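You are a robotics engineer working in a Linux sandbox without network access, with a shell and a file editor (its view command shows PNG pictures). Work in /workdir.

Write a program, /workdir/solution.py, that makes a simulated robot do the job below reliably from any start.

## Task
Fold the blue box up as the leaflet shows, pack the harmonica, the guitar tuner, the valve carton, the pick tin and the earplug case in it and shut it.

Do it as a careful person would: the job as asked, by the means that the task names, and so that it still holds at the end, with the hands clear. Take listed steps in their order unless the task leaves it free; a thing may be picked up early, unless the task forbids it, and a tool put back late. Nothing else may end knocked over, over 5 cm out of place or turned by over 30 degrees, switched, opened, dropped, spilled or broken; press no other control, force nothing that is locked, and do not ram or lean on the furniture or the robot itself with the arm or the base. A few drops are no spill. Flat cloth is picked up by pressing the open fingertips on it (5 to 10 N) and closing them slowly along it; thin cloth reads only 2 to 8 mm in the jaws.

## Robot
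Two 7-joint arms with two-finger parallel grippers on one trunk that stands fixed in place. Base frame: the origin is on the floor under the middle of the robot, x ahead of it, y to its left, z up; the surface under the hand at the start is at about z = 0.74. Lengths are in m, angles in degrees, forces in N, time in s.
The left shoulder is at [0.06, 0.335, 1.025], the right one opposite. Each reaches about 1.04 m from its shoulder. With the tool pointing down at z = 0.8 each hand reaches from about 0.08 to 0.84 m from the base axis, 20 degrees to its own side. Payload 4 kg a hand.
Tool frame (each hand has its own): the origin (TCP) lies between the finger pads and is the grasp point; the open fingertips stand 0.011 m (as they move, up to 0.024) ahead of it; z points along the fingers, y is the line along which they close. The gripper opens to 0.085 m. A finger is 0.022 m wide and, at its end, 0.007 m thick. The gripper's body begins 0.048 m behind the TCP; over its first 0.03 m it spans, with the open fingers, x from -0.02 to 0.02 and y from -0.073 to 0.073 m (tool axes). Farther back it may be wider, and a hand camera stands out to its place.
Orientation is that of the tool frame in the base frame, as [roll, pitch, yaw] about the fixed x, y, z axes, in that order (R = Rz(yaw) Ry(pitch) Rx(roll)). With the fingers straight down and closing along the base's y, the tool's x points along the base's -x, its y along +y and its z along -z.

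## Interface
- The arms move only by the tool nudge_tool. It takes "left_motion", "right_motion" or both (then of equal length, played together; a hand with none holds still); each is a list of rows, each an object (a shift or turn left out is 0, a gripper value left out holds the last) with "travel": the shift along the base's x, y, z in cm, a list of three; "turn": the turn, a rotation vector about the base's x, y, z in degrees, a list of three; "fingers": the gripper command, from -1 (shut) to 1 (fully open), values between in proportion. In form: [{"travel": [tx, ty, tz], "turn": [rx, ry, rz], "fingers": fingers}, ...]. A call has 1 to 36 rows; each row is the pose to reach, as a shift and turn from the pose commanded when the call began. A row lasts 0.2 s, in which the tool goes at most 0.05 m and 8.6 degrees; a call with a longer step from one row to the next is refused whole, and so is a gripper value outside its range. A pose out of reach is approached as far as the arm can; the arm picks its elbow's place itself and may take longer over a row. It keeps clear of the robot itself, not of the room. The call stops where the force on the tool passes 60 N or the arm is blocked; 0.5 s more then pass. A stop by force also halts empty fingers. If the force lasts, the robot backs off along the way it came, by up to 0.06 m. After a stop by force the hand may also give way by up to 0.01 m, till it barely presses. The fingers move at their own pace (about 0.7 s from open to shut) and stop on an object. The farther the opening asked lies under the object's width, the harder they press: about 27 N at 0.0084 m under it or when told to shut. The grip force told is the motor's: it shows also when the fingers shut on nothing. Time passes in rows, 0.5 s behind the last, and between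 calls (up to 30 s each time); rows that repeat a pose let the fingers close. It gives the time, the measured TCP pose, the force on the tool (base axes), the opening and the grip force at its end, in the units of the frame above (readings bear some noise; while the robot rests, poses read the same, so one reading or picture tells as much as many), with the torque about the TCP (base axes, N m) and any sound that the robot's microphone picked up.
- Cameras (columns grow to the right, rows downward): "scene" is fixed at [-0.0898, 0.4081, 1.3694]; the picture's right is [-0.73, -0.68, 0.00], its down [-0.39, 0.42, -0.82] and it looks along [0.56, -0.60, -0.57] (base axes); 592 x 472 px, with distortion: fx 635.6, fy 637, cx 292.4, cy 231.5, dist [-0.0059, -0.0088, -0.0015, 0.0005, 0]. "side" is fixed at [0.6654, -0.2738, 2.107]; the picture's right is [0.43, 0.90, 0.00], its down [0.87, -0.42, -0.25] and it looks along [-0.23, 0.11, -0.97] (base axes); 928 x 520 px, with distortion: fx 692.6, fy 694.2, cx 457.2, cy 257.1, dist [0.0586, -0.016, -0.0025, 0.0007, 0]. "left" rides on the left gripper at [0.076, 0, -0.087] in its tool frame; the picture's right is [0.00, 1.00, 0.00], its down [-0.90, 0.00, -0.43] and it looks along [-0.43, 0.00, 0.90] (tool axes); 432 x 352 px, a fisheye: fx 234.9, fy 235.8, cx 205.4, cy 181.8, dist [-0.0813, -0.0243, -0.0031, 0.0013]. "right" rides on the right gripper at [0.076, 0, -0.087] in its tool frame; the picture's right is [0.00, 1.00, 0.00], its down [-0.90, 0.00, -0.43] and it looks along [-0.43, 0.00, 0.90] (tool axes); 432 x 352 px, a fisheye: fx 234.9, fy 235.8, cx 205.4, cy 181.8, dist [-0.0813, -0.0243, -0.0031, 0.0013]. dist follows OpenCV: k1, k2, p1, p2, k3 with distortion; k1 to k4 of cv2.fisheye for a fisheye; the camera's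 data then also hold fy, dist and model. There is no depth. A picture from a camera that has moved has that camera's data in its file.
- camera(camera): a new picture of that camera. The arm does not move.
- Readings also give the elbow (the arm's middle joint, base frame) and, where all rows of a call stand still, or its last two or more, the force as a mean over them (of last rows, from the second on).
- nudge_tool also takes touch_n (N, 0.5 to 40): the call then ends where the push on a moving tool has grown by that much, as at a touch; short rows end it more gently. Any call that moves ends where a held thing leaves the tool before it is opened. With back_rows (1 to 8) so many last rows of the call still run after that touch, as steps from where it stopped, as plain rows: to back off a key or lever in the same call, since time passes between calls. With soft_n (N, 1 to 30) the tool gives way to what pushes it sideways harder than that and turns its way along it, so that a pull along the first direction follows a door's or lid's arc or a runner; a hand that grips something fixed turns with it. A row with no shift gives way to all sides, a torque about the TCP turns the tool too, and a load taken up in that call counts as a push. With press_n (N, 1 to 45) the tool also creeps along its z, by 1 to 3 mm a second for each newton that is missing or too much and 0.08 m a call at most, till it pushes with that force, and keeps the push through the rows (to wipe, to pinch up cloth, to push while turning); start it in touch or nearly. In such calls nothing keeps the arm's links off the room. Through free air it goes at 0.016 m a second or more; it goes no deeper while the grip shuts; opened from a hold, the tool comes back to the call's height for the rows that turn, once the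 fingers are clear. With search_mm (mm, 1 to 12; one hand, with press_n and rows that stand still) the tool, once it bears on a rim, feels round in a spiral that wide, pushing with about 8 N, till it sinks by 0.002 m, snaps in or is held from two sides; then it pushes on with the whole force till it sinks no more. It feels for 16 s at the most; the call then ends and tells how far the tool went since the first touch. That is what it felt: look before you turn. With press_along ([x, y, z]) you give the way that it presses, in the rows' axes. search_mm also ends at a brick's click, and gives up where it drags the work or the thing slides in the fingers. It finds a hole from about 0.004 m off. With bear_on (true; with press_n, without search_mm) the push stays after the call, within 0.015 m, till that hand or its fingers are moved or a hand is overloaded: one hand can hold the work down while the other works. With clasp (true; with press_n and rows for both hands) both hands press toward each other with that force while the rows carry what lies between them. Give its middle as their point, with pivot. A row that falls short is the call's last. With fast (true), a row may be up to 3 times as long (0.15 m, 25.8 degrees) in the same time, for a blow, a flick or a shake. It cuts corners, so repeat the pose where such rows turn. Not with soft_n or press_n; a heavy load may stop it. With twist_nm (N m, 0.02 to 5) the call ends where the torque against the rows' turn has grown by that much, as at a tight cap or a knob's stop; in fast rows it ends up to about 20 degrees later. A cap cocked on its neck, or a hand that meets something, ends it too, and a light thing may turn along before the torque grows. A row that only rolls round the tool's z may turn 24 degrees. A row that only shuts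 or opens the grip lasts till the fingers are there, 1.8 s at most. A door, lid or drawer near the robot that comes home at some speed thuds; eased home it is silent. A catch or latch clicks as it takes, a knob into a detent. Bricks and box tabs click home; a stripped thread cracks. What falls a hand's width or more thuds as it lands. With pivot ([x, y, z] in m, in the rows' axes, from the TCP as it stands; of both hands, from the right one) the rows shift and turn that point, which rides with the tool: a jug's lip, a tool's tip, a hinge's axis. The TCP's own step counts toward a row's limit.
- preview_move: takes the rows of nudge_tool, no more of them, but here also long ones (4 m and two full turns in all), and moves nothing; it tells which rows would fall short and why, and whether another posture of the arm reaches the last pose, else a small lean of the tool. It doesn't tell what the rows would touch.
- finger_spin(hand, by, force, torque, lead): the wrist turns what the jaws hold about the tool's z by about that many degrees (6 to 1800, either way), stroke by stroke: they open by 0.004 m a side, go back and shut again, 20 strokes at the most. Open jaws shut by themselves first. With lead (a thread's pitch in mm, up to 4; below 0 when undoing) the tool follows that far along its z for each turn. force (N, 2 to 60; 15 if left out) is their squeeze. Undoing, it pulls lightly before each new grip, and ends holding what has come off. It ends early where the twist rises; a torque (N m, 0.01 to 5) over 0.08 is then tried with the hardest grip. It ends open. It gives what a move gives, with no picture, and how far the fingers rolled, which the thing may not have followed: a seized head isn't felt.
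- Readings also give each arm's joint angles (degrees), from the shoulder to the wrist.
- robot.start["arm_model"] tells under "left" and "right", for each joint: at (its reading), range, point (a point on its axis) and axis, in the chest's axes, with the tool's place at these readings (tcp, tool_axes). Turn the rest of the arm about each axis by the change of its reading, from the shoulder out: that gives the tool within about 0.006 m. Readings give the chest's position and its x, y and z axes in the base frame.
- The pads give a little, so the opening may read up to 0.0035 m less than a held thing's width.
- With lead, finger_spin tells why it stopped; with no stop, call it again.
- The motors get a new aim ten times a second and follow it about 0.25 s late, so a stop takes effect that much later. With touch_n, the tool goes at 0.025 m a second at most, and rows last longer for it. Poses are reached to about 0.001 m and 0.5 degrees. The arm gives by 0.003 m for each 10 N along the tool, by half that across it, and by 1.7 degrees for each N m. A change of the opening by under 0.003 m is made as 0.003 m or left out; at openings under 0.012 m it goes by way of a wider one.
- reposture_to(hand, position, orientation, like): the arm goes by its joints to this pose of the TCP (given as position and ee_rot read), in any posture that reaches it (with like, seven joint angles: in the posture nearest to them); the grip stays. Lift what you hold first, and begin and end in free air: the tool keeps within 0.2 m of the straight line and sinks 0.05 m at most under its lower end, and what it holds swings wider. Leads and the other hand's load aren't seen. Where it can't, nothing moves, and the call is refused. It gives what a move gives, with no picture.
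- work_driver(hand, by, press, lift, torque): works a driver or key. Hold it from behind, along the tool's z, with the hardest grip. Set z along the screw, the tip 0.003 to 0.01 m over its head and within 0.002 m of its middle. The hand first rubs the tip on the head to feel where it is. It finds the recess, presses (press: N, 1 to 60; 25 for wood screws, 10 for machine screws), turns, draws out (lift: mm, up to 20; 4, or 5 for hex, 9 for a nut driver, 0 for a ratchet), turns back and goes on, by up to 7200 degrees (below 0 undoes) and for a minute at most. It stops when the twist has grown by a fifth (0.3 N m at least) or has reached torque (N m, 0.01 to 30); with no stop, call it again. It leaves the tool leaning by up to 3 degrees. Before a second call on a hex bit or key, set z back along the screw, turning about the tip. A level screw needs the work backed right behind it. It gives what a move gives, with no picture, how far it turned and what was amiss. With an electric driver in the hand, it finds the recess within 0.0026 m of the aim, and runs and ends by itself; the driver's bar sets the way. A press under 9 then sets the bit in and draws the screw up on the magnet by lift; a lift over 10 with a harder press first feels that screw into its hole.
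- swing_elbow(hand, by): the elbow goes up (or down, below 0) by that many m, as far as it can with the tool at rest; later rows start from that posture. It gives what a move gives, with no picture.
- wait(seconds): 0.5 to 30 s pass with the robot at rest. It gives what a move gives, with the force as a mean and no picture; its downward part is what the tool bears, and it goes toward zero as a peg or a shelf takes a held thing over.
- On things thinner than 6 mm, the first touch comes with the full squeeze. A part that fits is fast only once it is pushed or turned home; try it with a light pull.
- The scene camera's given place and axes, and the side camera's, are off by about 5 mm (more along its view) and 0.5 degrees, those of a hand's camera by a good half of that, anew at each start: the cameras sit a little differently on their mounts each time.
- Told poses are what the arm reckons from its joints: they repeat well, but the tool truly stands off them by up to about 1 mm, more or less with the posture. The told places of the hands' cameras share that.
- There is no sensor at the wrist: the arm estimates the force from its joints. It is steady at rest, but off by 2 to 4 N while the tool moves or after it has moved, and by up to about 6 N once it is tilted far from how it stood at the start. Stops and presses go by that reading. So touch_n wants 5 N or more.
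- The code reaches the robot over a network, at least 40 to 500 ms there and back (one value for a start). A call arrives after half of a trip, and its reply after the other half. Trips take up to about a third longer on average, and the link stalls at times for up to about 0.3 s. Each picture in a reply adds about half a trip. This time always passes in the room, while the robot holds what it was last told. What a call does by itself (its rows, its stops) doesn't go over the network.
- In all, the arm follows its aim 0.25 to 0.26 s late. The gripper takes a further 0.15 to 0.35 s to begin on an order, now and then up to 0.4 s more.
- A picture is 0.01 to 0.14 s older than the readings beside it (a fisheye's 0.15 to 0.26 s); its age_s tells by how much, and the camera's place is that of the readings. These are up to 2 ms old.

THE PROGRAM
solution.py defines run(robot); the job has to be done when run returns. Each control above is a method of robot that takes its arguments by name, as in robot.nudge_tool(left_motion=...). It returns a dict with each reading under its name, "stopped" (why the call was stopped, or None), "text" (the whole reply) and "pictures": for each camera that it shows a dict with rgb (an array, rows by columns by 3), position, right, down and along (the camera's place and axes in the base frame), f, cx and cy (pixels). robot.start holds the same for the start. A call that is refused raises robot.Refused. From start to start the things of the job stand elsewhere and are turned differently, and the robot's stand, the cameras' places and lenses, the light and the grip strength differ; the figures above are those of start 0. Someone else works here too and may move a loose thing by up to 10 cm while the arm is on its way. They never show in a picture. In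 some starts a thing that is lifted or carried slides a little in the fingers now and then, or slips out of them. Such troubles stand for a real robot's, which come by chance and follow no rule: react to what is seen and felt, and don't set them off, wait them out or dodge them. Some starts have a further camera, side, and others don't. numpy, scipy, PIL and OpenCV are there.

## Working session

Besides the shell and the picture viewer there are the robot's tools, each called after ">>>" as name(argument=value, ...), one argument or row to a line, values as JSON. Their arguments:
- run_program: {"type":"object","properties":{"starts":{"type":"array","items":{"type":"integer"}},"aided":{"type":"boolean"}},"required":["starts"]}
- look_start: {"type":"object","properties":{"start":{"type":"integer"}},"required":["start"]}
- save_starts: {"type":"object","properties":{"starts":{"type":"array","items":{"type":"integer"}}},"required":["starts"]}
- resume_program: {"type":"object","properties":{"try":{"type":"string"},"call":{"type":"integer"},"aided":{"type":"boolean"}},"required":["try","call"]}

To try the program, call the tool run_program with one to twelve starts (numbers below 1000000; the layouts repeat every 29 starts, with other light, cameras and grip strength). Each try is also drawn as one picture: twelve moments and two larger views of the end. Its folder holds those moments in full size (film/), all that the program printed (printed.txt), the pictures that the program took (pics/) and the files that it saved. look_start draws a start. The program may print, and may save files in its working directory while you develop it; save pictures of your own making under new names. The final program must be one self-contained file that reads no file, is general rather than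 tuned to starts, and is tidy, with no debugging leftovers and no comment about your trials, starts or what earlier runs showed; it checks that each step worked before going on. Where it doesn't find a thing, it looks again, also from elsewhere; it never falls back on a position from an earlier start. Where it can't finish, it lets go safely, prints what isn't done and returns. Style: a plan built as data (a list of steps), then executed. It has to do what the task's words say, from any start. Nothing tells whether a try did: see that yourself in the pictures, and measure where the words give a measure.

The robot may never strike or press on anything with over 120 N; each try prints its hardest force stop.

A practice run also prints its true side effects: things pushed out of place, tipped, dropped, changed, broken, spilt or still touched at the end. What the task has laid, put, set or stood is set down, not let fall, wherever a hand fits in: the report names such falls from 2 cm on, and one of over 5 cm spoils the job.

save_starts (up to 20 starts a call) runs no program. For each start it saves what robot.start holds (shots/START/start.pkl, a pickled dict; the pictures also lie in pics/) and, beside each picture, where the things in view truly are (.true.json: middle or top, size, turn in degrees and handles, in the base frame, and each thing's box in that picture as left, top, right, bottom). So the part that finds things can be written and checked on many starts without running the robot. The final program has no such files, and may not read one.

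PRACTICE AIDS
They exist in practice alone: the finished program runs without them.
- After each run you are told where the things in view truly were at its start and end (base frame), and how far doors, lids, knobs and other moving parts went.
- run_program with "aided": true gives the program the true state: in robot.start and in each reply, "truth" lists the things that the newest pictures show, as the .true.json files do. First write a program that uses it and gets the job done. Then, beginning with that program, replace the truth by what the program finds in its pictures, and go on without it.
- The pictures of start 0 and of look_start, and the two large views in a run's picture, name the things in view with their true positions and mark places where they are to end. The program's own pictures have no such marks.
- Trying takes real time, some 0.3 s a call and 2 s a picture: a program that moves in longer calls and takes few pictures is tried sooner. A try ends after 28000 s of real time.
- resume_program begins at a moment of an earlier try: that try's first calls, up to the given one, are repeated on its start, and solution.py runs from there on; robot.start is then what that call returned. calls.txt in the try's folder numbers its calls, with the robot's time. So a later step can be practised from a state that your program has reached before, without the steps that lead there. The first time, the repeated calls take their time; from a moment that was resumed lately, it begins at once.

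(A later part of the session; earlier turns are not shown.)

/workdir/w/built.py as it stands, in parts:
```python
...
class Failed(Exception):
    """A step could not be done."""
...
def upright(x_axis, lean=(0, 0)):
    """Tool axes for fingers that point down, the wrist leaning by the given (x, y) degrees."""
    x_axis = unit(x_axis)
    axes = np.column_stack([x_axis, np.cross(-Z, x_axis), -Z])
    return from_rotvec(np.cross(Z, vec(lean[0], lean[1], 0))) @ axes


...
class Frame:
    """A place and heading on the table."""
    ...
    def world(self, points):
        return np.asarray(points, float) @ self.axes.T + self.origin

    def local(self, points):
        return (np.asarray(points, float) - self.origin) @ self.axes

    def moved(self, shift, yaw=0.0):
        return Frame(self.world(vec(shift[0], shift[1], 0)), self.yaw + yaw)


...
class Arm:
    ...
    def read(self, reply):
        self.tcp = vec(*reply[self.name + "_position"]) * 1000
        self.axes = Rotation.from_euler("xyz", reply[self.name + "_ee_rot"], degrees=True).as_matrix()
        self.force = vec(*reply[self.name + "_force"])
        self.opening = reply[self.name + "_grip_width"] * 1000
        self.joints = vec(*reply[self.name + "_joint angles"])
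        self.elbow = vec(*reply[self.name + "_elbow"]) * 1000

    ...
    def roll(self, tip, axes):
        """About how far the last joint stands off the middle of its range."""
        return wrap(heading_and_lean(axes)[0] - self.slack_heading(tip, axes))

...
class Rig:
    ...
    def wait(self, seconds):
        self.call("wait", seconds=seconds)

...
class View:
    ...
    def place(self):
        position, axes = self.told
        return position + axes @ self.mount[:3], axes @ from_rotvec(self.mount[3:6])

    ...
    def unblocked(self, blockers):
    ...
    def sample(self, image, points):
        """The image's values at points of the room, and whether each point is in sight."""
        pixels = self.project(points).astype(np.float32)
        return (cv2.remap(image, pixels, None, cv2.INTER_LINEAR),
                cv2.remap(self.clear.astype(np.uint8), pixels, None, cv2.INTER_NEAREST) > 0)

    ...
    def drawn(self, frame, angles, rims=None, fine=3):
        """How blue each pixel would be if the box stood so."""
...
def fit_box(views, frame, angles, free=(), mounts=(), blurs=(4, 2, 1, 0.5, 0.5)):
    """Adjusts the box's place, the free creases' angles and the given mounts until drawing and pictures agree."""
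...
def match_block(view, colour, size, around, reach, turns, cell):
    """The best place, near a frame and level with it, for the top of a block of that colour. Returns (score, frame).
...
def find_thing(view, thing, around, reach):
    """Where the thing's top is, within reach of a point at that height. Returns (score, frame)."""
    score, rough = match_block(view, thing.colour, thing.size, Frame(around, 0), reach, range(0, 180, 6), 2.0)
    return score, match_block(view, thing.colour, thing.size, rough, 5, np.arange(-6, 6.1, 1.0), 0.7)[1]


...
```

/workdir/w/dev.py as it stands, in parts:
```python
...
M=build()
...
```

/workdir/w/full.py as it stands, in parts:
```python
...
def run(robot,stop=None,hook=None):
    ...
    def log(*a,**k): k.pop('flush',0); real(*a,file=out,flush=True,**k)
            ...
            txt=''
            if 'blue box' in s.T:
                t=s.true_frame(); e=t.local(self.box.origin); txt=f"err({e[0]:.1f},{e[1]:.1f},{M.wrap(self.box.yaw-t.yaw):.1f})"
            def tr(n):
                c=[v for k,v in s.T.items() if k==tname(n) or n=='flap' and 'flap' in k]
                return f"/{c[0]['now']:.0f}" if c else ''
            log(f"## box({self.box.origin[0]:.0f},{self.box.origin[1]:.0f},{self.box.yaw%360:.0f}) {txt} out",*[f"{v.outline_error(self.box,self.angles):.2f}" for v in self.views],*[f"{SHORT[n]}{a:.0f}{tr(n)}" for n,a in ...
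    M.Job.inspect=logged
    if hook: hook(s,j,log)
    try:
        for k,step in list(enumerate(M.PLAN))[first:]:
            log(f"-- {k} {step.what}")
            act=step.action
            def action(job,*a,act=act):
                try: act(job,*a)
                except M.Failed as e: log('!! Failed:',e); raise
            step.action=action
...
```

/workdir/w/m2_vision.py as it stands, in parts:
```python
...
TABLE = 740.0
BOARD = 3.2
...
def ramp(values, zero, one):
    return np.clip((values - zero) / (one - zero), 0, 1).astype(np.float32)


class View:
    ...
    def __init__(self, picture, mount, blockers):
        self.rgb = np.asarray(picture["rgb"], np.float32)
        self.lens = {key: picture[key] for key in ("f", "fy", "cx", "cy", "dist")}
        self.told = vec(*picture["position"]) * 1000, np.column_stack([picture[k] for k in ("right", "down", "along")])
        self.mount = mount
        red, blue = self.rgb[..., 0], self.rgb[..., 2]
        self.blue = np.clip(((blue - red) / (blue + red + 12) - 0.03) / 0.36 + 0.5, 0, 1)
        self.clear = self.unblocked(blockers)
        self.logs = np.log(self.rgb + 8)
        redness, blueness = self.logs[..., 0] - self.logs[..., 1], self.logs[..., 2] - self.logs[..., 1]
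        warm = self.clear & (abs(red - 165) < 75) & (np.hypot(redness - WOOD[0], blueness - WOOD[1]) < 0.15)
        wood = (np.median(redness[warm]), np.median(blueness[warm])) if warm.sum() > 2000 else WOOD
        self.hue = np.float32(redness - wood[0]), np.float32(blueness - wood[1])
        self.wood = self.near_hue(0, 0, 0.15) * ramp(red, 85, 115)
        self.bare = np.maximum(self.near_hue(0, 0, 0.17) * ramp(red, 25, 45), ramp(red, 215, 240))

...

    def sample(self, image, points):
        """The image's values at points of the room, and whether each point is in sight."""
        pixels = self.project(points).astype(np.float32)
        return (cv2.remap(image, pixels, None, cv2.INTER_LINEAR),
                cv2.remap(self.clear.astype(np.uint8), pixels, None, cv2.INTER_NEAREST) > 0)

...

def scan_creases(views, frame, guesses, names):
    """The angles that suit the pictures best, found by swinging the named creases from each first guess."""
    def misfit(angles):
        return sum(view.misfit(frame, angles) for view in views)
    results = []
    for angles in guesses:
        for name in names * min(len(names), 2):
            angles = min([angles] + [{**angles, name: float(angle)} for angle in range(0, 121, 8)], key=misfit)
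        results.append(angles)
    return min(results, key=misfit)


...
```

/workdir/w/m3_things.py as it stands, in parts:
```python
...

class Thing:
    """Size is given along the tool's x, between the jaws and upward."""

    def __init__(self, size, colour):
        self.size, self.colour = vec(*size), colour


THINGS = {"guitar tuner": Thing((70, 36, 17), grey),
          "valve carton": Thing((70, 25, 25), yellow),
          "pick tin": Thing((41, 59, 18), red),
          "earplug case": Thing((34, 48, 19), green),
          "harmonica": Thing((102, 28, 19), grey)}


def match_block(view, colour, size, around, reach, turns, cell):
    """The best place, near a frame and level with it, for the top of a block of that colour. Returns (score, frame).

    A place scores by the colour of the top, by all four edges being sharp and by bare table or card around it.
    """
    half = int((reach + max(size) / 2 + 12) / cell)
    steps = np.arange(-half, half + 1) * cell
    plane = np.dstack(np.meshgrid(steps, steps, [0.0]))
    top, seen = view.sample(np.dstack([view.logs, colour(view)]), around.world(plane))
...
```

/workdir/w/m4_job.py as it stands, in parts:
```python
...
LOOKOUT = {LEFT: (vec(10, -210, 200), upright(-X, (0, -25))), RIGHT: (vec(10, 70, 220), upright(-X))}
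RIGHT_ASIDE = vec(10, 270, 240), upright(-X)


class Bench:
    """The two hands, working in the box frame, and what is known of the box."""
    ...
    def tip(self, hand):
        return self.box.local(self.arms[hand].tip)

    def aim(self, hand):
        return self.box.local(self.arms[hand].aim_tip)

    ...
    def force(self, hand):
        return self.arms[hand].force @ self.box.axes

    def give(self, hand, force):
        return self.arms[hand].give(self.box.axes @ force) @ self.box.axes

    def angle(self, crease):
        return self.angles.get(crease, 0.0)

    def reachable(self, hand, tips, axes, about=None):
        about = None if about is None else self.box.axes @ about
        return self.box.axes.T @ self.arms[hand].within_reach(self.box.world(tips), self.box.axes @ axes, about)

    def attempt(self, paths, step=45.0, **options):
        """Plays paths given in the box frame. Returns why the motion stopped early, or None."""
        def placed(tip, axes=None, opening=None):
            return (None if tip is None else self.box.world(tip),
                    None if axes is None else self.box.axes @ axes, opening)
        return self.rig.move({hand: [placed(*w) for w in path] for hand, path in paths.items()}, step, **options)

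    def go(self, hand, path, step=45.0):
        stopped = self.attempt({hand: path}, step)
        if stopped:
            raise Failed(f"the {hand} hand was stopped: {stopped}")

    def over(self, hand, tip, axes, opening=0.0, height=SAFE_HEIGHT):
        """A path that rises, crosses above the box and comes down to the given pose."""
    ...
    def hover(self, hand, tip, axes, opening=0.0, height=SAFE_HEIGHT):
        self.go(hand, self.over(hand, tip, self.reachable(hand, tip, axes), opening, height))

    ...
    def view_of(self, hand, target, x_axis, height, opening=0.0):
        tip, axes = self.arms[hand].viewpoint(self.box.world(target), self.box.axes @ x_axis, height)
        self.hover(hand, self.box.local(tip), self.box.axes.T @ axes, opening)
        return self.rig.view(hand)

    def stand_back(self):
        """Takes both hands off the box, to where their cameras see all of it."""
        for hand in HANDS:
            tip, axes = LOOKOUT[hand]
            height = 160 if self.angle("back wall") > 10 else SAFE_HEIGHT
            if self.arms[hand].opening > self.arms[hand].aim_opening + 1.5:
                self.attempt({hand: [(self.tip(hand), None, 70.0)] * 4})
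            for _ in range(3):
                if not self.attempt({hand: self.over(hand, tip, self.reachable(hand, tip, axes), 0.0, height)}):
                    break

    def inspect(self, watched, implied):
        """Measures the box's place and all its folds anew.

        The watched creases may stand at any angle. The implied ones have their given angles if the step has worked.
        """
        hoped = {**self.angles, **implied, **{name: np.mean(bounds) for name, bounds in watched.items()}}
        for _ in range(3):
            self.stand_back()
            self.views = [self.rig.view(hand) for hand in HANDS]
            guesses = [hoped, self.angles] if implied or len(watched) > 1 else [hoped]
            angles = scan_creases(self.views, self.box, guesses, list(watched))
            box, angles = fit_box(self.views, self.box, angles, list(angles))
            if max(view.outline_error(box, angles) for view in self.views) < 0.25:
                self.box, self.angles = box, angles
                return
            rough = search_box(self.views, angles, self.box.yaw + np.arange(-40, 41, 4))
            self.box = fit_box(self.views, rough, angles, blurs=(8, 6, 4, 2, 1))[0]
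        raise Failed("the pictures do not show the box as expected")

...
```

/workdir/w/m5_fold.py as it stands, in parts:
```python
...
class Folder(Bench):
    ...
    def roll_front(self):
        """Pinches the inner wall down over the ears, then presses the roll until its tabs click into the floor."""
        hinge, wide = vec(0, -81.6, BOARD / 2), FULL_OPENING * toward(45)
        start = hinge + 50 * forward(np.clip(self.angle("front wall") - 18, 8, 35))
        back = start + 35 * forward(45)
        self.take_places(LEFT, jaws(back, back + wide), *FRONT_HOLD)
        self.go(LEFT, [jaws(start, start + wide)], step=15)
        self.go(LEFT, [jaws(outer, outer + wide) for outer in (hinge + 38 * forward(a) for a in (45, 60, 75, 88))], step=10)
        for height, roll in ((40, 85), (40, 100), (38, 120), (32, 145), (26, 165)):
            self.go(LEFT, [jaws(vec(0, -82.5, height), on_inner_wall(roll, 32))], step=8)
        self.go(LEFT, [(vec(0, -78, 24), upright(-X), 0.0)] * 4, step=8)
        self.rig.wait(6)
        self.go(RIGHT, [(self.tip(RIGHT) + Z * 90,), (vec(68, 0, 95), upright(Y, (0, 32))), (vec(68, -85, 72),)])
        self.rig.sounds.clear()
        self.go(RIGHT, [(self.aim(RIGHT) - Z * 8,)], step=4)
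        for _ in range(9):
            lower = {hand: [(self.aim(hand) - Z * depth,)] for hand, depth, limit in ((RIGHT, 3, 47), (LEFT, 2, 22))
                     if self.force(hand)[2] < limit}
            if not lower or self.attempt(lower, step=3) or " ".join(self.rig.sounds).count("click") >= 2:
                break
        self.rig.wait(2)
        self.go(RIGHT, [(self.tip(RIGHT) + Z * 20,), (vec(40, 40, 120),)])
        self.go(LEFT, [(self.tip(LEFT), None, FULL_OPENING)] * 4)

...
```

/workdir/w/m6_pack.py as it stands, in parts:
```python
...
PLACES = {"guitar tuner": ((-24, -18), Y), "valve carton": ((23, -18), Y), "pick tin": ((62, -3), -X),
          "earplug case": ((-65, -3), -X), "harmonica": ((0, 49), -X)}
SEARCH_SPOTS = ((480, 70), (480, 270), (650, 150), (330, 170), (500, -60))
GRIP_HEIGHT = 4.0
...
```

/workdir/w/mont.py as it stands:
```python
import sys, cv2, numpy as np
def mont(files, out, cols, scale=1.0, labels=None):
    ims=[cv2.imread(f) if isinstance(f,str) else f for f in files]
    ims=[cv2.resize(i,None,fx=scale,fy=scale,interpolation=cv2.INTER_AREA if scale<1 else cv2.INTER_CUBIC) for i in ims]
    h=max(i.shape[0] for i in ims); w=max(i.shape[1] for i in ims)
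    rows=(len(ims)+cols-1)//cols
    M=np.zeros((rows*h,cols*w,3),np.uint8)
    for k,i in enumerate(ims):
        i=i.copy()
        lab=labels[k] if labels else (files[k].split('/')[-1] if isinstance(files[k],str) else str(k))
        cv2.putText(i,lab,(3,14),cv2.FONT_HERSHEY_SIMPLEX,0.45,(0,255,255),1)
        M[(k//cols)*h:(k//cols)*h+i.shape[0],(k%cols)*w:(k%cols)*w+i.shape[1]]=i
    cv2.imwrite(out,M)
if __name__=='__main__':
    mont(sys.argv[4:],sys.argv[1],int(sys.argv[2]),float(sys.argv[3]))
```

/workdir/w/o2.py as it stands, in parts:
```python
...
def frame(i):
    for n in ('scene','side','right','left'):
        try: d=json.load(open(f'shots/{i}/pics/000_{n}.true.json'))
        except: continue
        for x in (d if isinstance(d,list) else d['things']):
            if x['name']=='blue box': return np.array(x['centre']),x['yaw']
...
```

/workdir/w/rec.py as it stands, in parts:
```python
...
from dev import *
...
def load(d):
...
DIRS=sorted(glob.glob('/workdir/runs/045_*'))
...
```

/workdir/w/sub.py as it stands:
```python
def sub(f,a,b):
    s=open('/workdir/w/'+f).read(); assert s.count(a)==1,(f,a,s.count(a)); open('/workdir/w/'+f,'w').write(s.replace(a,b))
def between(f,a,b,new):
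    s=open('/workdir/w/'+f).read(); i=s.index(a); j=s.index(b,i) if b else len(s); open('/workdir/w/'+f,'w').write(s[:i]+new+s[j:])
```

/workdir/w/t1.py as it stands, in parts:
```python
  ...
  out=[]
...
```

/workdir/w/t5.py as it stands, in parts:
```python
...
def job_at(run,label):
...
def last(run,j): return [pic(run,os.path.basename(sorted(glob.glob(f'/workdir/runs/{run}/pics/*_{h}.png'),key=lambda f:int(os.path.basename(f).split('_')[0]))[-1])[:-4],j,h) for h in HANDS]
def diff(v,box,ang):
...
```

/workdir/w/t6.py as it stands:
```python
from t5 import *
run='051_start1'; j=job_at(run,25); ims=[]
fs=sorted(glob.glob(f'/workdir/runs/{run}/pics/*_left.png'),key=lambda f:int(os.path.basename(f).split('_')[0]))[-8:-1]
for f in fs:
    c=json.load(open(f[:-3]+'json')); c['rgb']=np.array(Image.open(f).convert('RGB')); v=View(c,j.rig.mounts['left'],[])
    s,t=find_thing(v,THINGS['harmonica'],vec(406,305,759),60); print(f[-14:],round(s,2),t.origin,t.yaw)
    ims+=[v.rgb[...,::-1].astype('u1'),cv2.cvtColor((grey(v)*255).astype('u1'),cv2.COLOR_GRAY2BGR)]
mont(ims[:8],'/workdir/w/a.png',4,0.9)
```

```bash
cd /workdir/w; cat > t8.py <<'E'
from rec import *
n=sys.argv[1]; th=THINGS[n]; ims=[]; labs=[]
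for d in DIRS:
    V,box,T=load(d)
    for v in V[n]:
        t=V[n][0].T[n]; c=vec(*t['centre'])*1000; c[2]=TABLE+th.size[2]
        sc,f=find_thing(v,th,c,60)
        tf=Frame(c,t['yaw']+(90 if n in('pick tin','earplug case') else 0))
        g=np.dstack(np.meshgrid(np.arange(-70,70,.5),np.arange(-35,35,.5),[0.]))
        im=v.sample(v.rgb,tf.world(g))[0][...,::-1].astype('u1').copy()
        im2=cv2.cvtColor((v.sample(th.colour(v),tf.world(g))[0]*255).astype('u1'),cv2.COLOR_GRAY2BGR)
        P=(tf.local(f.world(np.array([(1,1,0),(1,-1,0),(-1,-1,0),(-1,1,0)])*th.size/2))[:,:2]+(70,35))*2
        cv2.polylines(im2,[np.int32(P)],True,(0,0,255),1)
        ims.append(np.vstack([im,im2])); labs.append(f'{sc:.2f}')
mont(ims,'/workdir/w/a.png',6,0.9,labs)
E
python3 t8.py harmonica
```

```text
(no output)
```

View /workdir/w/a.png

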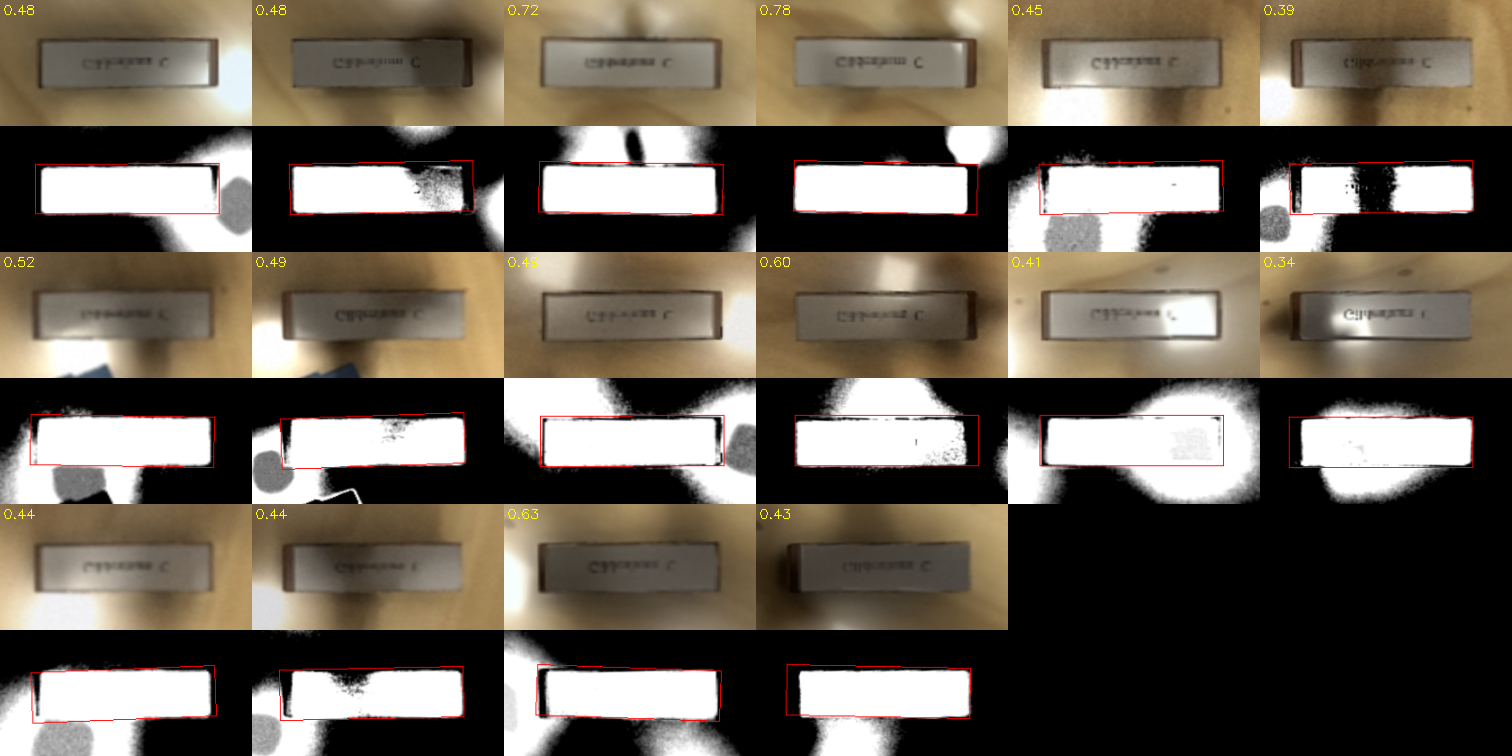

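```bash
cd /workdir/w; sed -i 's/Thing((102, 28, 19), grey)/Thing((97, 27, 19), grey)/' m3_things.py; python3 t1.py | tail -4; python3 t6.py; python3 t8.py "valve carton"
```

```text
harmonica
 0.67 !0.46 0.56(2,-1,-1) 0.59(1,-1,0) | 0.70 0.80 0.71(-1,1,1) 0.86(-1,-0,1) | 0.74 0.79 0.58(1,0,-1) 0.43(-1,-1,0) | 0.85 0.66 0.57(0,0,0) 0.59(-1,1,0)
 0.76 0.37 0.61(2,-0,-1) 0.64(1,-0,-1) | 0.23 0.50 0.45(-3,-1,0) 0.46(-1,-0,0) | 0.50 0.45 0.54(-2,1,-1) 0.53(-2,0,0) | 0.30 !0.14 0.64(-1,1,-1) 0.54(1,-1,0)
0.9860342666506767
s/617_left.png 0.33 [404.5 306.9 759. ] 8.0
s/620_left.png 0.01 [446.6 322.2 759. ] 93.0
s/623_left.png 0.25 [404.8 306.6 759. ] 6.0
s/626_left.png 0.67 [407.9 306.5 759. ] 7.0
s/629_left.png 0.78 [408.1 305.2 759. ] 6.0
s/632_left.png 0.08 [360.6 270.9 759. ] 24.0
s/636_left.png 0.01 [388.  258.3 759. ] 106.0
```

View /workdir/w/a.png

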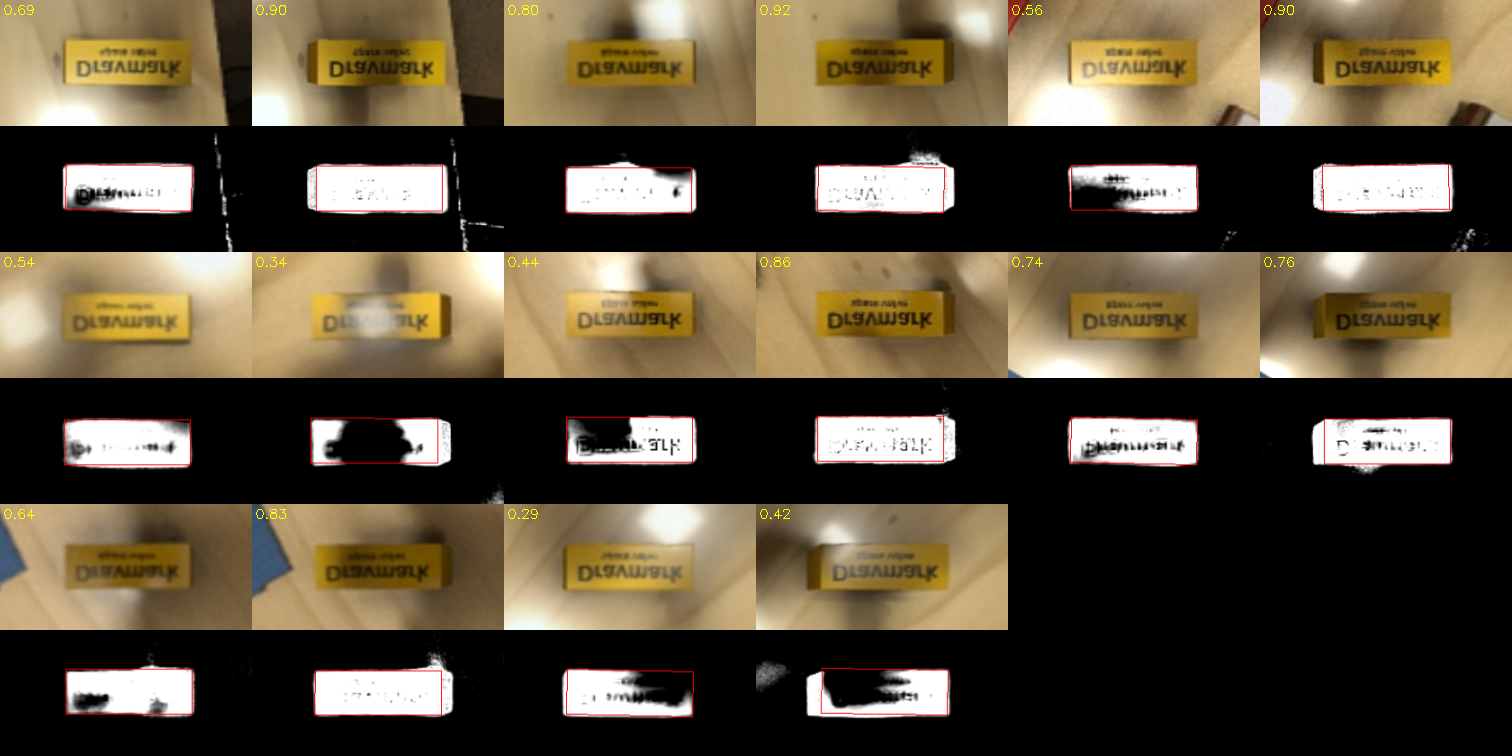

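```bash
cd /workdir/w; cat > t9.py <<'E'
from rec import *
res={n:[] for n in THINGS}; ims=[]; labs=[]
for d in DIRS:
    V,box,T=load(d)
    for m in list(THINGS)+['items']:
      for v in (V[m][:1] if m!='items' else V[m]):
        clear=v.clear.copy()
        for n,th in THINGS.items():
            if n==m: continue
            p=v.place()[0]
            c=vec(480,p[1]+76,0) if m=='items' else vec(*V[m][0].T[m]['centre'])*1000
            c[2]=TABLE+th.size[2]
            tc=vec(*V[n][0].T[n]['centre'])*1000
            v.clear=clear&v.unblocked([vec(*tc,max(th.size)/2+8)])
            sc,f=match_block(v,th.colour,th.size,Frame(c,0),330 if m=='items' else 150,range(0,180,6),2.0)
            near=min(T,key=lambda k:np.linalg.norm(vec(*T[k].get('centre',(9,9,9)))*1000-f.origin))
            res[n].append((round(sc,2),m[:5],near[:12]))
            if sc>0.27:
                g=np.dstack(np.meshgrid(np.arange(-90,90,.7),np.arange(-55,55,.7),[0.]))
                ims.append(v.sample(v.rgb,f.world(g))[0][...,::-1].astype('u1').copy()); labs.append(f'{n[:6]} {m[:5]} {sc:.2f}')
for n in res: print(n,sorted(res[n])[::-1][:7])
mont(ims[:24],'/workdir/w/a.png',6,0.9,labs)
E
python3 t9.py
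```

```text
guitar tuner [(0.37, 'earpl', 'harmonica'), (0.19, 'items', 'harmonica'), (0.16, 'valve', 'harmonica'), (0.16, 'valve', 'blue box lef'), (0.14, 'items', 'harmonica'), (0.13, 'valve', 'harmonica'), (0.13, 'items', 'harmonica')]
valve carton [(0.25, 'items', 'guitar tuner'), (0.18, 'items', 'guitar tuner'), (0.17, 'items', 'guitar tuner'), (0.14, 'items', 'guitar tuner'), (0.14, 'items', 'guitar tuner'), (0.12, 'pick ', 'guitar tuner'), (0.1, 'harmo', 'earplug case')]
pick tin [(0.1, 'items', 'guitar tuner'), (0.1, 'harmo', 'earplug case'), (0.09, 'items', 'valve carton'), (0.09, 'items', 'earplug case'), (0.09, 'items', 'blue box inn'), (0.09, 'harmo', 'valve carton'), (0.08, 'valve', 'blue box rig')]
earplug case [(0.1, 'items', 'guitar tuner'), (0.1, 'harmo', 'valve carton'), (0.09, 'valve', 'orange t-shi'), (0.09, 'pick ', 'blue box inn'), (0.08, 'valve', 'blue box rig'), (0.08, 'pick ', 'guitar tuner'), (0.08, 'items', 'valve carton')]
harmonica [(0.46, 'items', 'guitar tuner'), (0.43, 'pick ', 'guitar tuner'), (0.43, 'items', 'guitar tuner'), (0.42, 'pick ', 'guitar tuner'), (0.41, 'guita', 'guitar tuner'), (0.41, 'earpl', 'guitar tuner'), (0.32, 'items', 'guitar tuner')]
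```

View /workdir/w/a.png

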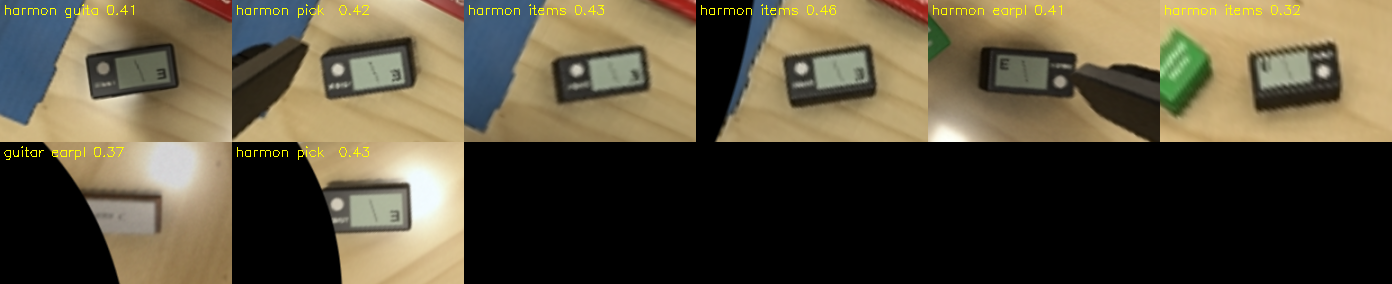

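```bash
cd /workdir/w; cat > t7.py <<'E'
from t5 import *
run='051_start1'; j=job_at(run,26); V=last(run,j); ims=[]
tb=j.box.moved((-0.6,-3.5),-0.1)
ta={**j.angles,'back wall':38.3,'lid':0.1,'flap':46.1,'near wing':94.8,'far wing':96.5,'front wall':89.5,'wall top':89.2,'inner wall':90,'near side':89.3,'far side':89.3,'near back ear':87.9,'far back ear':87.6,'near front ear':90,'far front ear':90}
for free in (list(ta),['back wall','lid','flap','near wing','far wing'],['back wall','flap','near wing','far wing'],[]):
  for vs in (V,V[:1],V[1:]):
    b,a=fit_box(vs,tb,ta,free,blurs=(4,2,1,.5,.5,.5,.5))
    print(len(free),len(vs),tb.local(b.origin)[:2],round(b.yaw-tb.yaw,1),{k:round(a[k],1) for k in ('front wall','back wall','lid','flap')})
print(j.rig.mounts)
for v in V:
    d=v.drawn(tb,ta); ys,xs=np.nonzero(d>0.5); sl=np.s_[max(ys.min()-8,0):ys.max()+8,xs.min()-8:xs.max()+8]
    ims+=[np.clip(v.rgb[...,::-1]*1.4,0,255).astype('u1')[sl],diff(v,tb,ta)[sl]]
mont(ims,'/workdir/w/a.png',2,2.6)
E
python3 t7.py
```

```text
14 2 [0.5 1.6] 0.1 {'front wall': 86.8, 'back wall': 38.9, 'lid': -0.0, 'flap': 45.0}
14 1 [-0.7  3.7] 0.1 {'front wall': 89.5, 'back wall': 38.5, 'lid': 0.4, 'flap': 46.0}
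14 1 [0.6 0.6] 0.1 {'front wall': 87.9, 'back wall': 38.7, 'lid': 0.0, 'flap': 43.8}
5 2 [-0.   0.6] -0.0 {'front wall': 89.5, 'back wall': 38.6, 'lid': 0.2, 'flap': 43.8}
5 1 [-0.8  3.8] 0.1 {'front wall': 89.5, 'back wall': 38.4, 'lid': 0.5, 'flap': 46.1}
5 1 [ 0.8 -0.5] 0.2 {'front wall': 89.5, 'back wall': 38.5, 'lid': 0.2, 'flap': 42.5}
4 2 [0.  0.7] -0.0 {'front wall': 89.5, 'back wall': 38.7, 'lid': 0.1, 'flap': 43.9}
4 1 [-0.8  3.8] 0.1 {'front wall': 89.5, 'back wall': 38.7, 'lid': 0.1, 'flap': 46.0}
4 1 [ 0.8 -0.4] 0.2 {'front wall': 89.5, 'back wall': 38.6, 'lid': 0.1, 'flap': 42.6}
0 2 [0. 1.] -0.0 {'front wall': 89.5, 'back wall': 38.3, 'lid': 0.1, 'flap': 46.1}
0 1 [-0.8  3.8] 0.1 {'front wall': 89.5, 'back wall': 38.3, 'lid': 0.1, 'flap': 46.1}
0 1 [ 0.8 -0.6] 0.2 {'front wall': 89.5, 'back wall': 38.3, 'lid': 0.1, 'flap': 46.1}
{'left': array([-0.1,  1.4, -5.2, -0. , -0.2,  0.2,  0.3]), 'right': array([ 1.2, -1.6,  1.7,  0. ,  0.1,  0.1,  0.3])}
```

View /workdir/w/a.png

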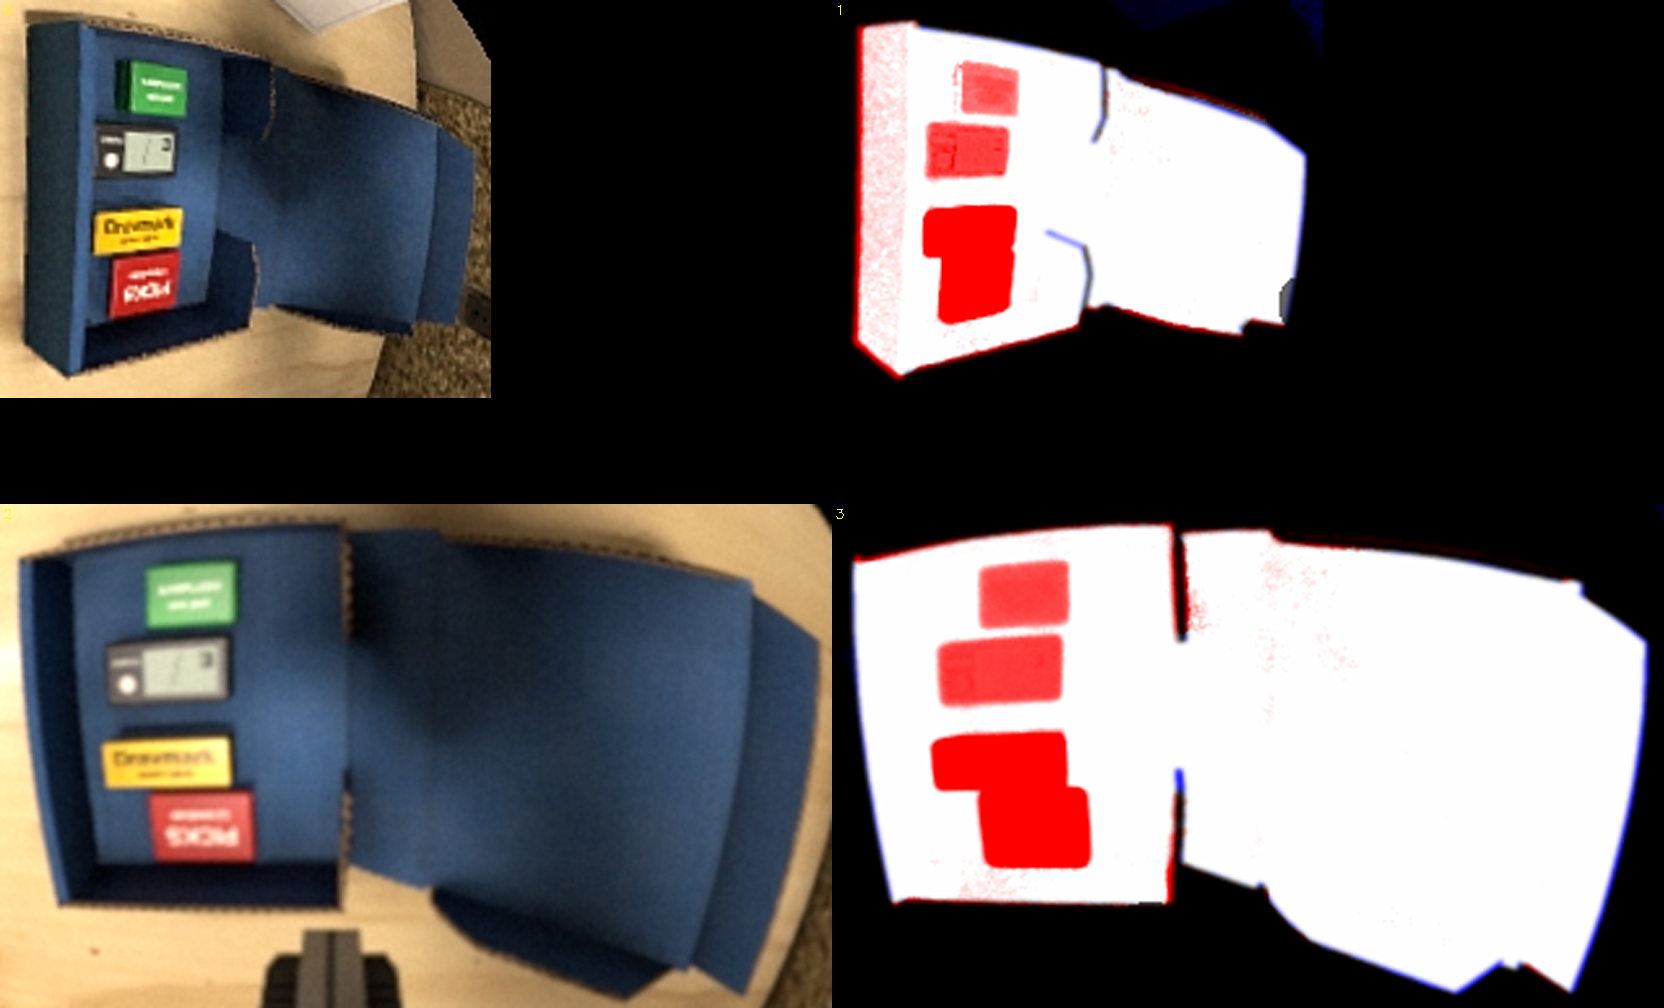

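```bash
cd /workdir/w; python3 - <<'E'
from sub import *
# things
between('m3_things.py','class Thing:','def match_block','''class Thing:
    """The size is given along the tool's x, between the jaws and upward. From close by it scores `sure` at least."""

    def __init__(self, size, colour, sure):
        self.size, self.colour, self.sure = vec(*size), colour, sure


THINGS = {"guitar tuner": Thing((70, 36, 17), grey, 0.55),
          "valve carton": Thing((70, 25, 25), yellow, 0.35),
          "pick tin": Thing((41, 59, 18), red, 0.4),
          "earplug case": Thing((34, 48, 19), green, 0.4),
          "harmonica": Thing((97, 27, 19), grey, 0.35)}


''')
sub('m2_vision.py',"""        red, blue = self.rgb[..., 0], self.rgb[..., 2]
        self.blue = np.clip(((blue - red) / (blue + red + 12) - 0.03) / 0.36 + 0.5, 0, 1)""","""        reds, blues = self.rgb[..., 0], self.rgb[..., 2]
        self.blue = np.clip(((blues - reds) / (blues + reds + 12) - 0.03) / 0.36 + 0.5, 0, 1)""")
sub('m2_vision.py',"(abs(red - 165) < 75)","(abs(reds - 165) < 75)")
sub('m2_vision.py',"ramp(red, 85, 115)","ramp(reds, 85, 115)")
sub('m2_vision.py',"ramp(red, 25, 45), ramp(red, 215, 240)","ramp(reds, 25, 45), ramp(reds, 215, 240)")
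sub('m2_vision.py',"angles\n\n\n\ndef scan","angles\n\n\ndef scan")
sub('m2_vision.py','''    def sample(self, image, points):''','''    def ignore(self, balls):
        self.clear &= self.unblocked(balls)

    def sample(self, image, points):''')
# locked creases
sub('m4_job.py',"RIGHT_ASIDE = vec(10, 270, 240), upright(-X)\n","""RIGHT_ASIDE = vec(10, 270, 240), upright(-X)
HELD_BY_ROLL = dict.fromkeys(("front wall", "wall top", "inner wall", "near side", "far side", "near front ear",
                              "far front ear"), 89.5)
""")
sub('m4_job.py',"""        for _ in range(3):
            self.stand_back()
""","""        held = HELD_BY_ROLL if self.angle("front wall") > 80 and self.angle("wall top") > 70 else {}
        for _ in range(3):
            self.stand_back()
""")
sub('m4_job.py',"""            angles = scan_creases(self.views, self.box, guesses, list(watched))
            box, angles = fit_box(self.views, self.box, angles, list(angles))""","""            angles = {**scan_creases(self.views, self.box, guesses, list(watched)), **held}
            box, angles = fit_box(self.views, self.box, angles, [name for name in angles if name not in held])""")
between('m5_fold.py',"        self.go(RIGHT, [(self.tip(RIGHT) + Z * 90,), (vec(68, 0, 95)","        self.rig.wait(2)\n        self.go(RIGHT, [(self.tip(RIGHT) + Z * 20,)",'''        self.go(RIGHT, [(self.tip(RIGHT) + Z * 90,), (vec(68, 0, 95), upright(Y, (0, 32))), (vec(68, -75, 80),)])
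        ridge = self.tip(LEFT)[:2] + (70, -2.5)
        self.rig.sounds.clear()
        self.go(RIGHT, [(vec(*ridge, 72),), (vec(*ridge, 62),)], step=4)
        for _ in range(14):
            pushes = ((RIGHT, vec(0, 1, 5.5), 47), (LEFT, vec(0, 0, 3), 22))
            lower = {hand: [(self.aim(hand) - self.give(hand, push),)] for hand, push, limit in pushes
                     if self.force(hand)[2] < limit}
            if not lower or self.attempt(lower, step=3) or " ".join(self.rig.sounds).count("click") >= 2:
                break
''')
between('m6_pack.py','SEARCH_SPOTS =',None,'''# Where on the table to look, and the tool's heading in the base frame for it.
SEARCH = (((480, 90), -Y), ((480, 250), Y), ((640, 150), X), ((340, 170), -Y), ((500, -60), Y), ((480, 300), -Y),
          ((620, 0), X), ((340, 0), -Y))
GRIP_HEIGHT = 4.0
CARRY_HEIGHT = 74.0


class Job(Folder):
    def __init__(self, robot):
        super().__init__(robot)
        self.obstacles = None
        self.packed = {}

    def easier(self, spot, heading):
        """The heading or its opposite, whichever suits the left wrist better at the spot, in the box frame."""
        return min((heading, -heading), key=lambda way: abs(self.arms[LEFT].roll(spot, upright(way)))) @ self.box.axes

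    def sight(self, view, thing, around, reach):
        """The score and place of the best match for the thing, leaving aside what is packed already."""
        view.ignore(self.packed.values())
        return find_thing(view, thing, around, reach)

    def look_closely(self, thing, top):
        """The thing's top as seen from right above, or None. A second heading moves the lamps' glare."""
        for axis in (0, 1, 0):
            aimed, heading = top, self.easier(top.origin, top.axes[:, axis])
            view = self.view_of(LEFT, self.box.local(top.origin), heading, 230, FULL_OPENING)
            score, top = self.sight(view, thing, top.origin, 120)
            if score < 0.15:
                break
            if score > thing.sure and np.linalg.norm(top.origin - aimed.origin) < 40:
                return top
        return None

    def search(self, thing, first=()):
        """Looks over the table, at the given spots first, until the thing is seen."""
        for spot, heading in (*first, *SEARCH):
            target = vec(*spot, TABLE + thing.size[2])
            view = self.view_of(LEFT, self.box.local(target), heading @ self.box.axes, 380)
            for _ in range(2):
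                score, candidate = self.sight(view, thing, target, 300)
                if score < 0.2:
                    break
                top = self.look_closely(thing, candidate)
                if top:
                    return top
                view.ignore([vec(*candidate.origin, 35)])
        raise Failed("it is not in sight")

    def take(self, thing):
        """Finds the thing and grips it. Returns the pose of the grip."""
        width, height = thing.size[1:]
        top = self.search(thing)
        for _ in range(4):
            heading, middle = self.easier(top.origin, top.axes[:, 0]), self.box.local(top.origin)
            axes = self.reachable(LEFT, middle, upright(heading))
            self.go(LEFT, self.over(LEFT, middle + Z * 45, axes, FULL_OPENING))
            score, seen = self.sight(self.rig.view(LEFT), thing, top.origin, 120)
            if score > 0.2 and np.linalg.norm(seen.origin - top.origin) < 6:
                break
            top = self.look_closely(thing, seen if score > 0.3 else top) or self.search(thing)
        else:
            raise Failed("it does not stay in one place")
        grip = middle - Z * (height - GRIP_HEIGHT)
        self.go(LEFT, [(middle + Z * 25, None, width + 14)] * 2 + [(middle + Z * 12,)], step=20)
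        if self.attempt({LEFT: [(grip,)]}, step=5, touch_n=8):
            raise Failed("the fingers met something on the way down")
        self.go(LEFT, [(None, None, width - 9)] * 4)
        if not self.holds(thing):
            raise Failed("it is not in the fingers")
        return grip, axes

    def holds(self, thing):
        return -5 < self.arms[LEFT].opening - thing.size[1] < 4

    def carry(self, grip, axes):
        self.go(LEFT, [(self.aim(LEFT) + Z * 8,)], step=4)
        self.go(LEFT, self.over(LEFT, vec(*grip[:2], CARRY_HEIGHT), axes, None, CARRY_HEIGHT), step=20)

    def set_down(self, thing, grip):
        self.go(LEFT, [(grip + Z * 14,)], step=12)
        self.attempt({LEFT: [(grip - Z * 2,)]}, step=4, touch_n=6)
        self.go(LEFT, [(None, None, thing.size[1] + 7)] * 3)
        self.go(LEFT, [(vec(*grip[:2], CARRY_HEIGHT),)], step=15)

    def pack(self, name):
        thing, (spot, heading) = THINGS[name], PLACES[name]
        self.hover(RIGHT, *RIGHT_ASIDE, height=160)
        source, goal = self.take(thing), vec(*spot, BOARD + GRIP_HEIGHT)
        try:
            self.carry(goal, upright(heading))
            self.rig.view(LEFT)
            if not self.holds(thing):
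                raise Failed("it has slipped out of the fingers")
        except Failed:
            if self.holds(thing):
                self.carry(*source)
                self.set_down(thing, source[0])
            raise
        self.set_down(thing, goal)

    def lies_in_place(self, name):
        """Whether the last pictures show the thing at its place in the box. If so, it counts as packed."""
        thing, (spot, _) = THINGS[name], PLACES[name]
        place = self.box.world(vec(*spot, BOARD + thing.size[2]))
        score, top = max((find_thing(view, thing, place, 12) for view in self.views), key=lambda match: match[0])
        if score > 0.3:
            self.packed[name] = vec(*top.origin, min(thing.size[:2]) / 2 + 4)
        return name in self.packed
''')
E
cat > /tmp/p.py <<'E'
import re
s=open('/workdir/w/full.py').read()
s=s.replace("    if hook: hook(s,j,log)","""    view=M.Rig.view
    def seen(self,hand):
        v=view(self,hand); a=self.arms[hand]
        if hand=='left' and 15<a.opening<70:
            for n in M.THINGS:
                t=s.T.get(n)
                if t and n in s.fresh:
                    d=(np.array(t['centre'])*1000-a.tip)@a.axes
                    if np.linalg.norm(d)<60: log('## held',n,d,'tilt',t['tilt'],'w%.1f'%a.opening)
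        return v
    M.Rig.view=seen
    sight=M.Job.sight
    def sighted(self,view,thing,around,reach):
        sc,f=sight(self,view,thing,around,reach); n=[k for k in M.THINGS if M.THINGS[k].colour is thing.colour and sorted(M.THINGS[k].size)==sorted(thing.size)]
        t=s.T.get(n[0]) if n else None
        log(f'## see{reach} {sc:.2f}',f.local(np.array(t['centre'])*1000)[:2].round().astype(int) if t else f.origin)
        return sc,f
    M.Job.sight=sighted
    if not isinstance(j.packed,dict): j.packed={n:M.vec(*j.box.world(M.vec(*M.PLACES[n][0],20)),25) for n in list(M.PLACES)[:first-22]}
    if hook: hook(s,j,log)""")
open('/workdir/w/full.py','w').write(s)
E
python3 /tmp/p.py; python3 -c "import dev" ; cat ../solution.py
```

```text
import sys; sys.path.insert(0,'/workdir/w')
import full
def run(robot): full.run(robot)
```

>>> resume_program(
  try="051_start1",
  call=500,
  aided=true,
)

```text
start 1: the program ran to its end; ended at 1340 s after 93 calls; force stops 1, the hardest at 63 N; side effects: none; picture: runs/052_start1/film.png
truly, at the start (base frame, m): blue box middle [0.434, -0.176, 0.741], turned -176.0 degrees; harmonica middle [0.406, 0.305, 0.749], turned 7.0 degrees; blue box inside top [0.434, -0.178, 0.743], turned -176.0 degrees; guitar tuner middle [0.484, 0.14, 0.748], turned -130.0 degrees; valve carton middle [0.27, 0.057, 0.752], turned -149.0 degrees; pick tin middle [0.391, 0.123, 0.749], turned -12.0 degrees; earplug case middle [0.267, 0.257, 0.749], turned -154.0 degrees; orange t-shirt middle [0.615, 0.445, 0.778], its own corners (two of the hem, then the upper outer ends) [[0.603, 0.426, 0.745], [0.612, 0.477, 0.746], [0.585, 0.533, 0.745], [0.676, 0.395, 0.745]], the middle of its top edge [0.608,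 0.47, 0.813], 18% lying open; card tray middle [0.615, 0.455, 0.762], turned -90.0 degrees; blue box front wall middle [0.426, -0.068, 0.741], turned to -0.0 degrees (shut 90.0, open 0.0); blue box wall top middle [0.424, -0.038, 0.741], turned to -0.0 degrees (shut 90.0, open 0.0); folded orange t-shirt middle [0.363, 0.49, 0.771], turned -89.0 degrees; blue box inner wall middle [0.422, -0.009, 0.741], turned to -0.0 degrees (shut 90.0, open 0.0); blue box left front ear middle [0.549, -0.06, 0.741], turned to -0.0 degrees (shut 90.0, open 0.0); blue box left side middle [0.557, -0.167, 0.741], turned to 0.0 degrees (shut 90.0, open 0.0); folded orange t-shirt middle [0.373, 0.495, 0.75], turned -91.0 degrees
truly, at the end (base frame, m): blue box middle [0.458, -0.151, 0.741], turned -175.0 degrees; harmonica middle [0.462, -0.165, 0.752], turned 6.0 degrees; blue box inside top [0.458, -0.153, 0.743], turned -175.0 degrees; guitar tuner middle [0.49, -0.112, 0.751], turned 95.0 degrees; valve carton middle [0.438, -0.116, 0.755], turned -86.0 degrees; pick tin middle [0.391, -0.123, 0.752], turned 117.0 degrees; earplug case middle [0.53, -0.103, 0.752], turned -88.0 degrees; blue box lid flap middle [0.478, -0.378, 0.892], turned to 55.7 degrees (shut 90.0, open 0.0); blue box right lid wing middle [0.383, -0.328, 0.828], turned to 94.8 degrees (shut 90.0, open 0.0); blue box lid middle [0.474, -0.333, 0.812], turned to 34.9 degrees (shut 90.0, open 0.0); blue box left lid wing middle [0.563, -0.312, 0.828], turned to 96.5 degrees (shut 90.0, open 0.0); blue box wall top middle [0.451, -0.073, 0.795], turned to 85.9 degrees (shut 90.0, open 0.0); blue box right back ear middle [0.399, -0.235, 0.767], turned to 89.0 degrees (shut 90.0, open 0.0); blue box left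 back ear middle [0.531, -0.224, 0.767], turned to 87.7 degrees (shut 90.0, open 0.0); blue box back wall middle [0.468, -0.258, 0.748], turned to 14.2 degrees (shut 90.0, open 0.0); blue box front wall middle [0.451, -0.069, 0.768], turned to 89.5 degrees (shut 90.0, open 0.0)
truly, parts that move: blue box front wall turns from 90 (shut) to 0 (open) degrees: -0 at the start, -0 to 90.5 on the way, 89.5 at the end; blue box wall top turns from 90 (shut) to 0 (open) degrees: -0 at the start, -0 to 92 on the way, 85.9 at the end; blue box inner wall turns from 90 (shut) to 0 (open) degrees: -0 at the start, -0 to 129.7 on the way, 93.3 at the end; blue box left front ear turns from 90 (shut) to 0 (open) degrees: -0 at the start, -0 to 90.3 on the way, 89.6 at the end; blue box left side turns from 90 (shut) to 0 (open) degrees: 0 at the start, 0 to 91.4 on the way, 91.4 at the end; blue box right back ear turns from 90 (shut) to 0 (open) degrees: 87.8 at the start, 87.1 to 104.8 on the way, 89 at the end; blue box left back ear turns from 90 (shut) to 0 (open) degrees: 87.5 at the start, 86.8 to 97.5 on the way, 87.7 at the end; blue box right side turns from 90 (shut) to 0 (open) degrees: 86.5 at the start, 86.3 to 91.4 on the way, 91.4 at the end
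NOT DONE 27 shut the lid ['the back wall stands at -0 degrees', 'the lid stands at 56 degrees', 'the flap stands at 32 degrees']
```

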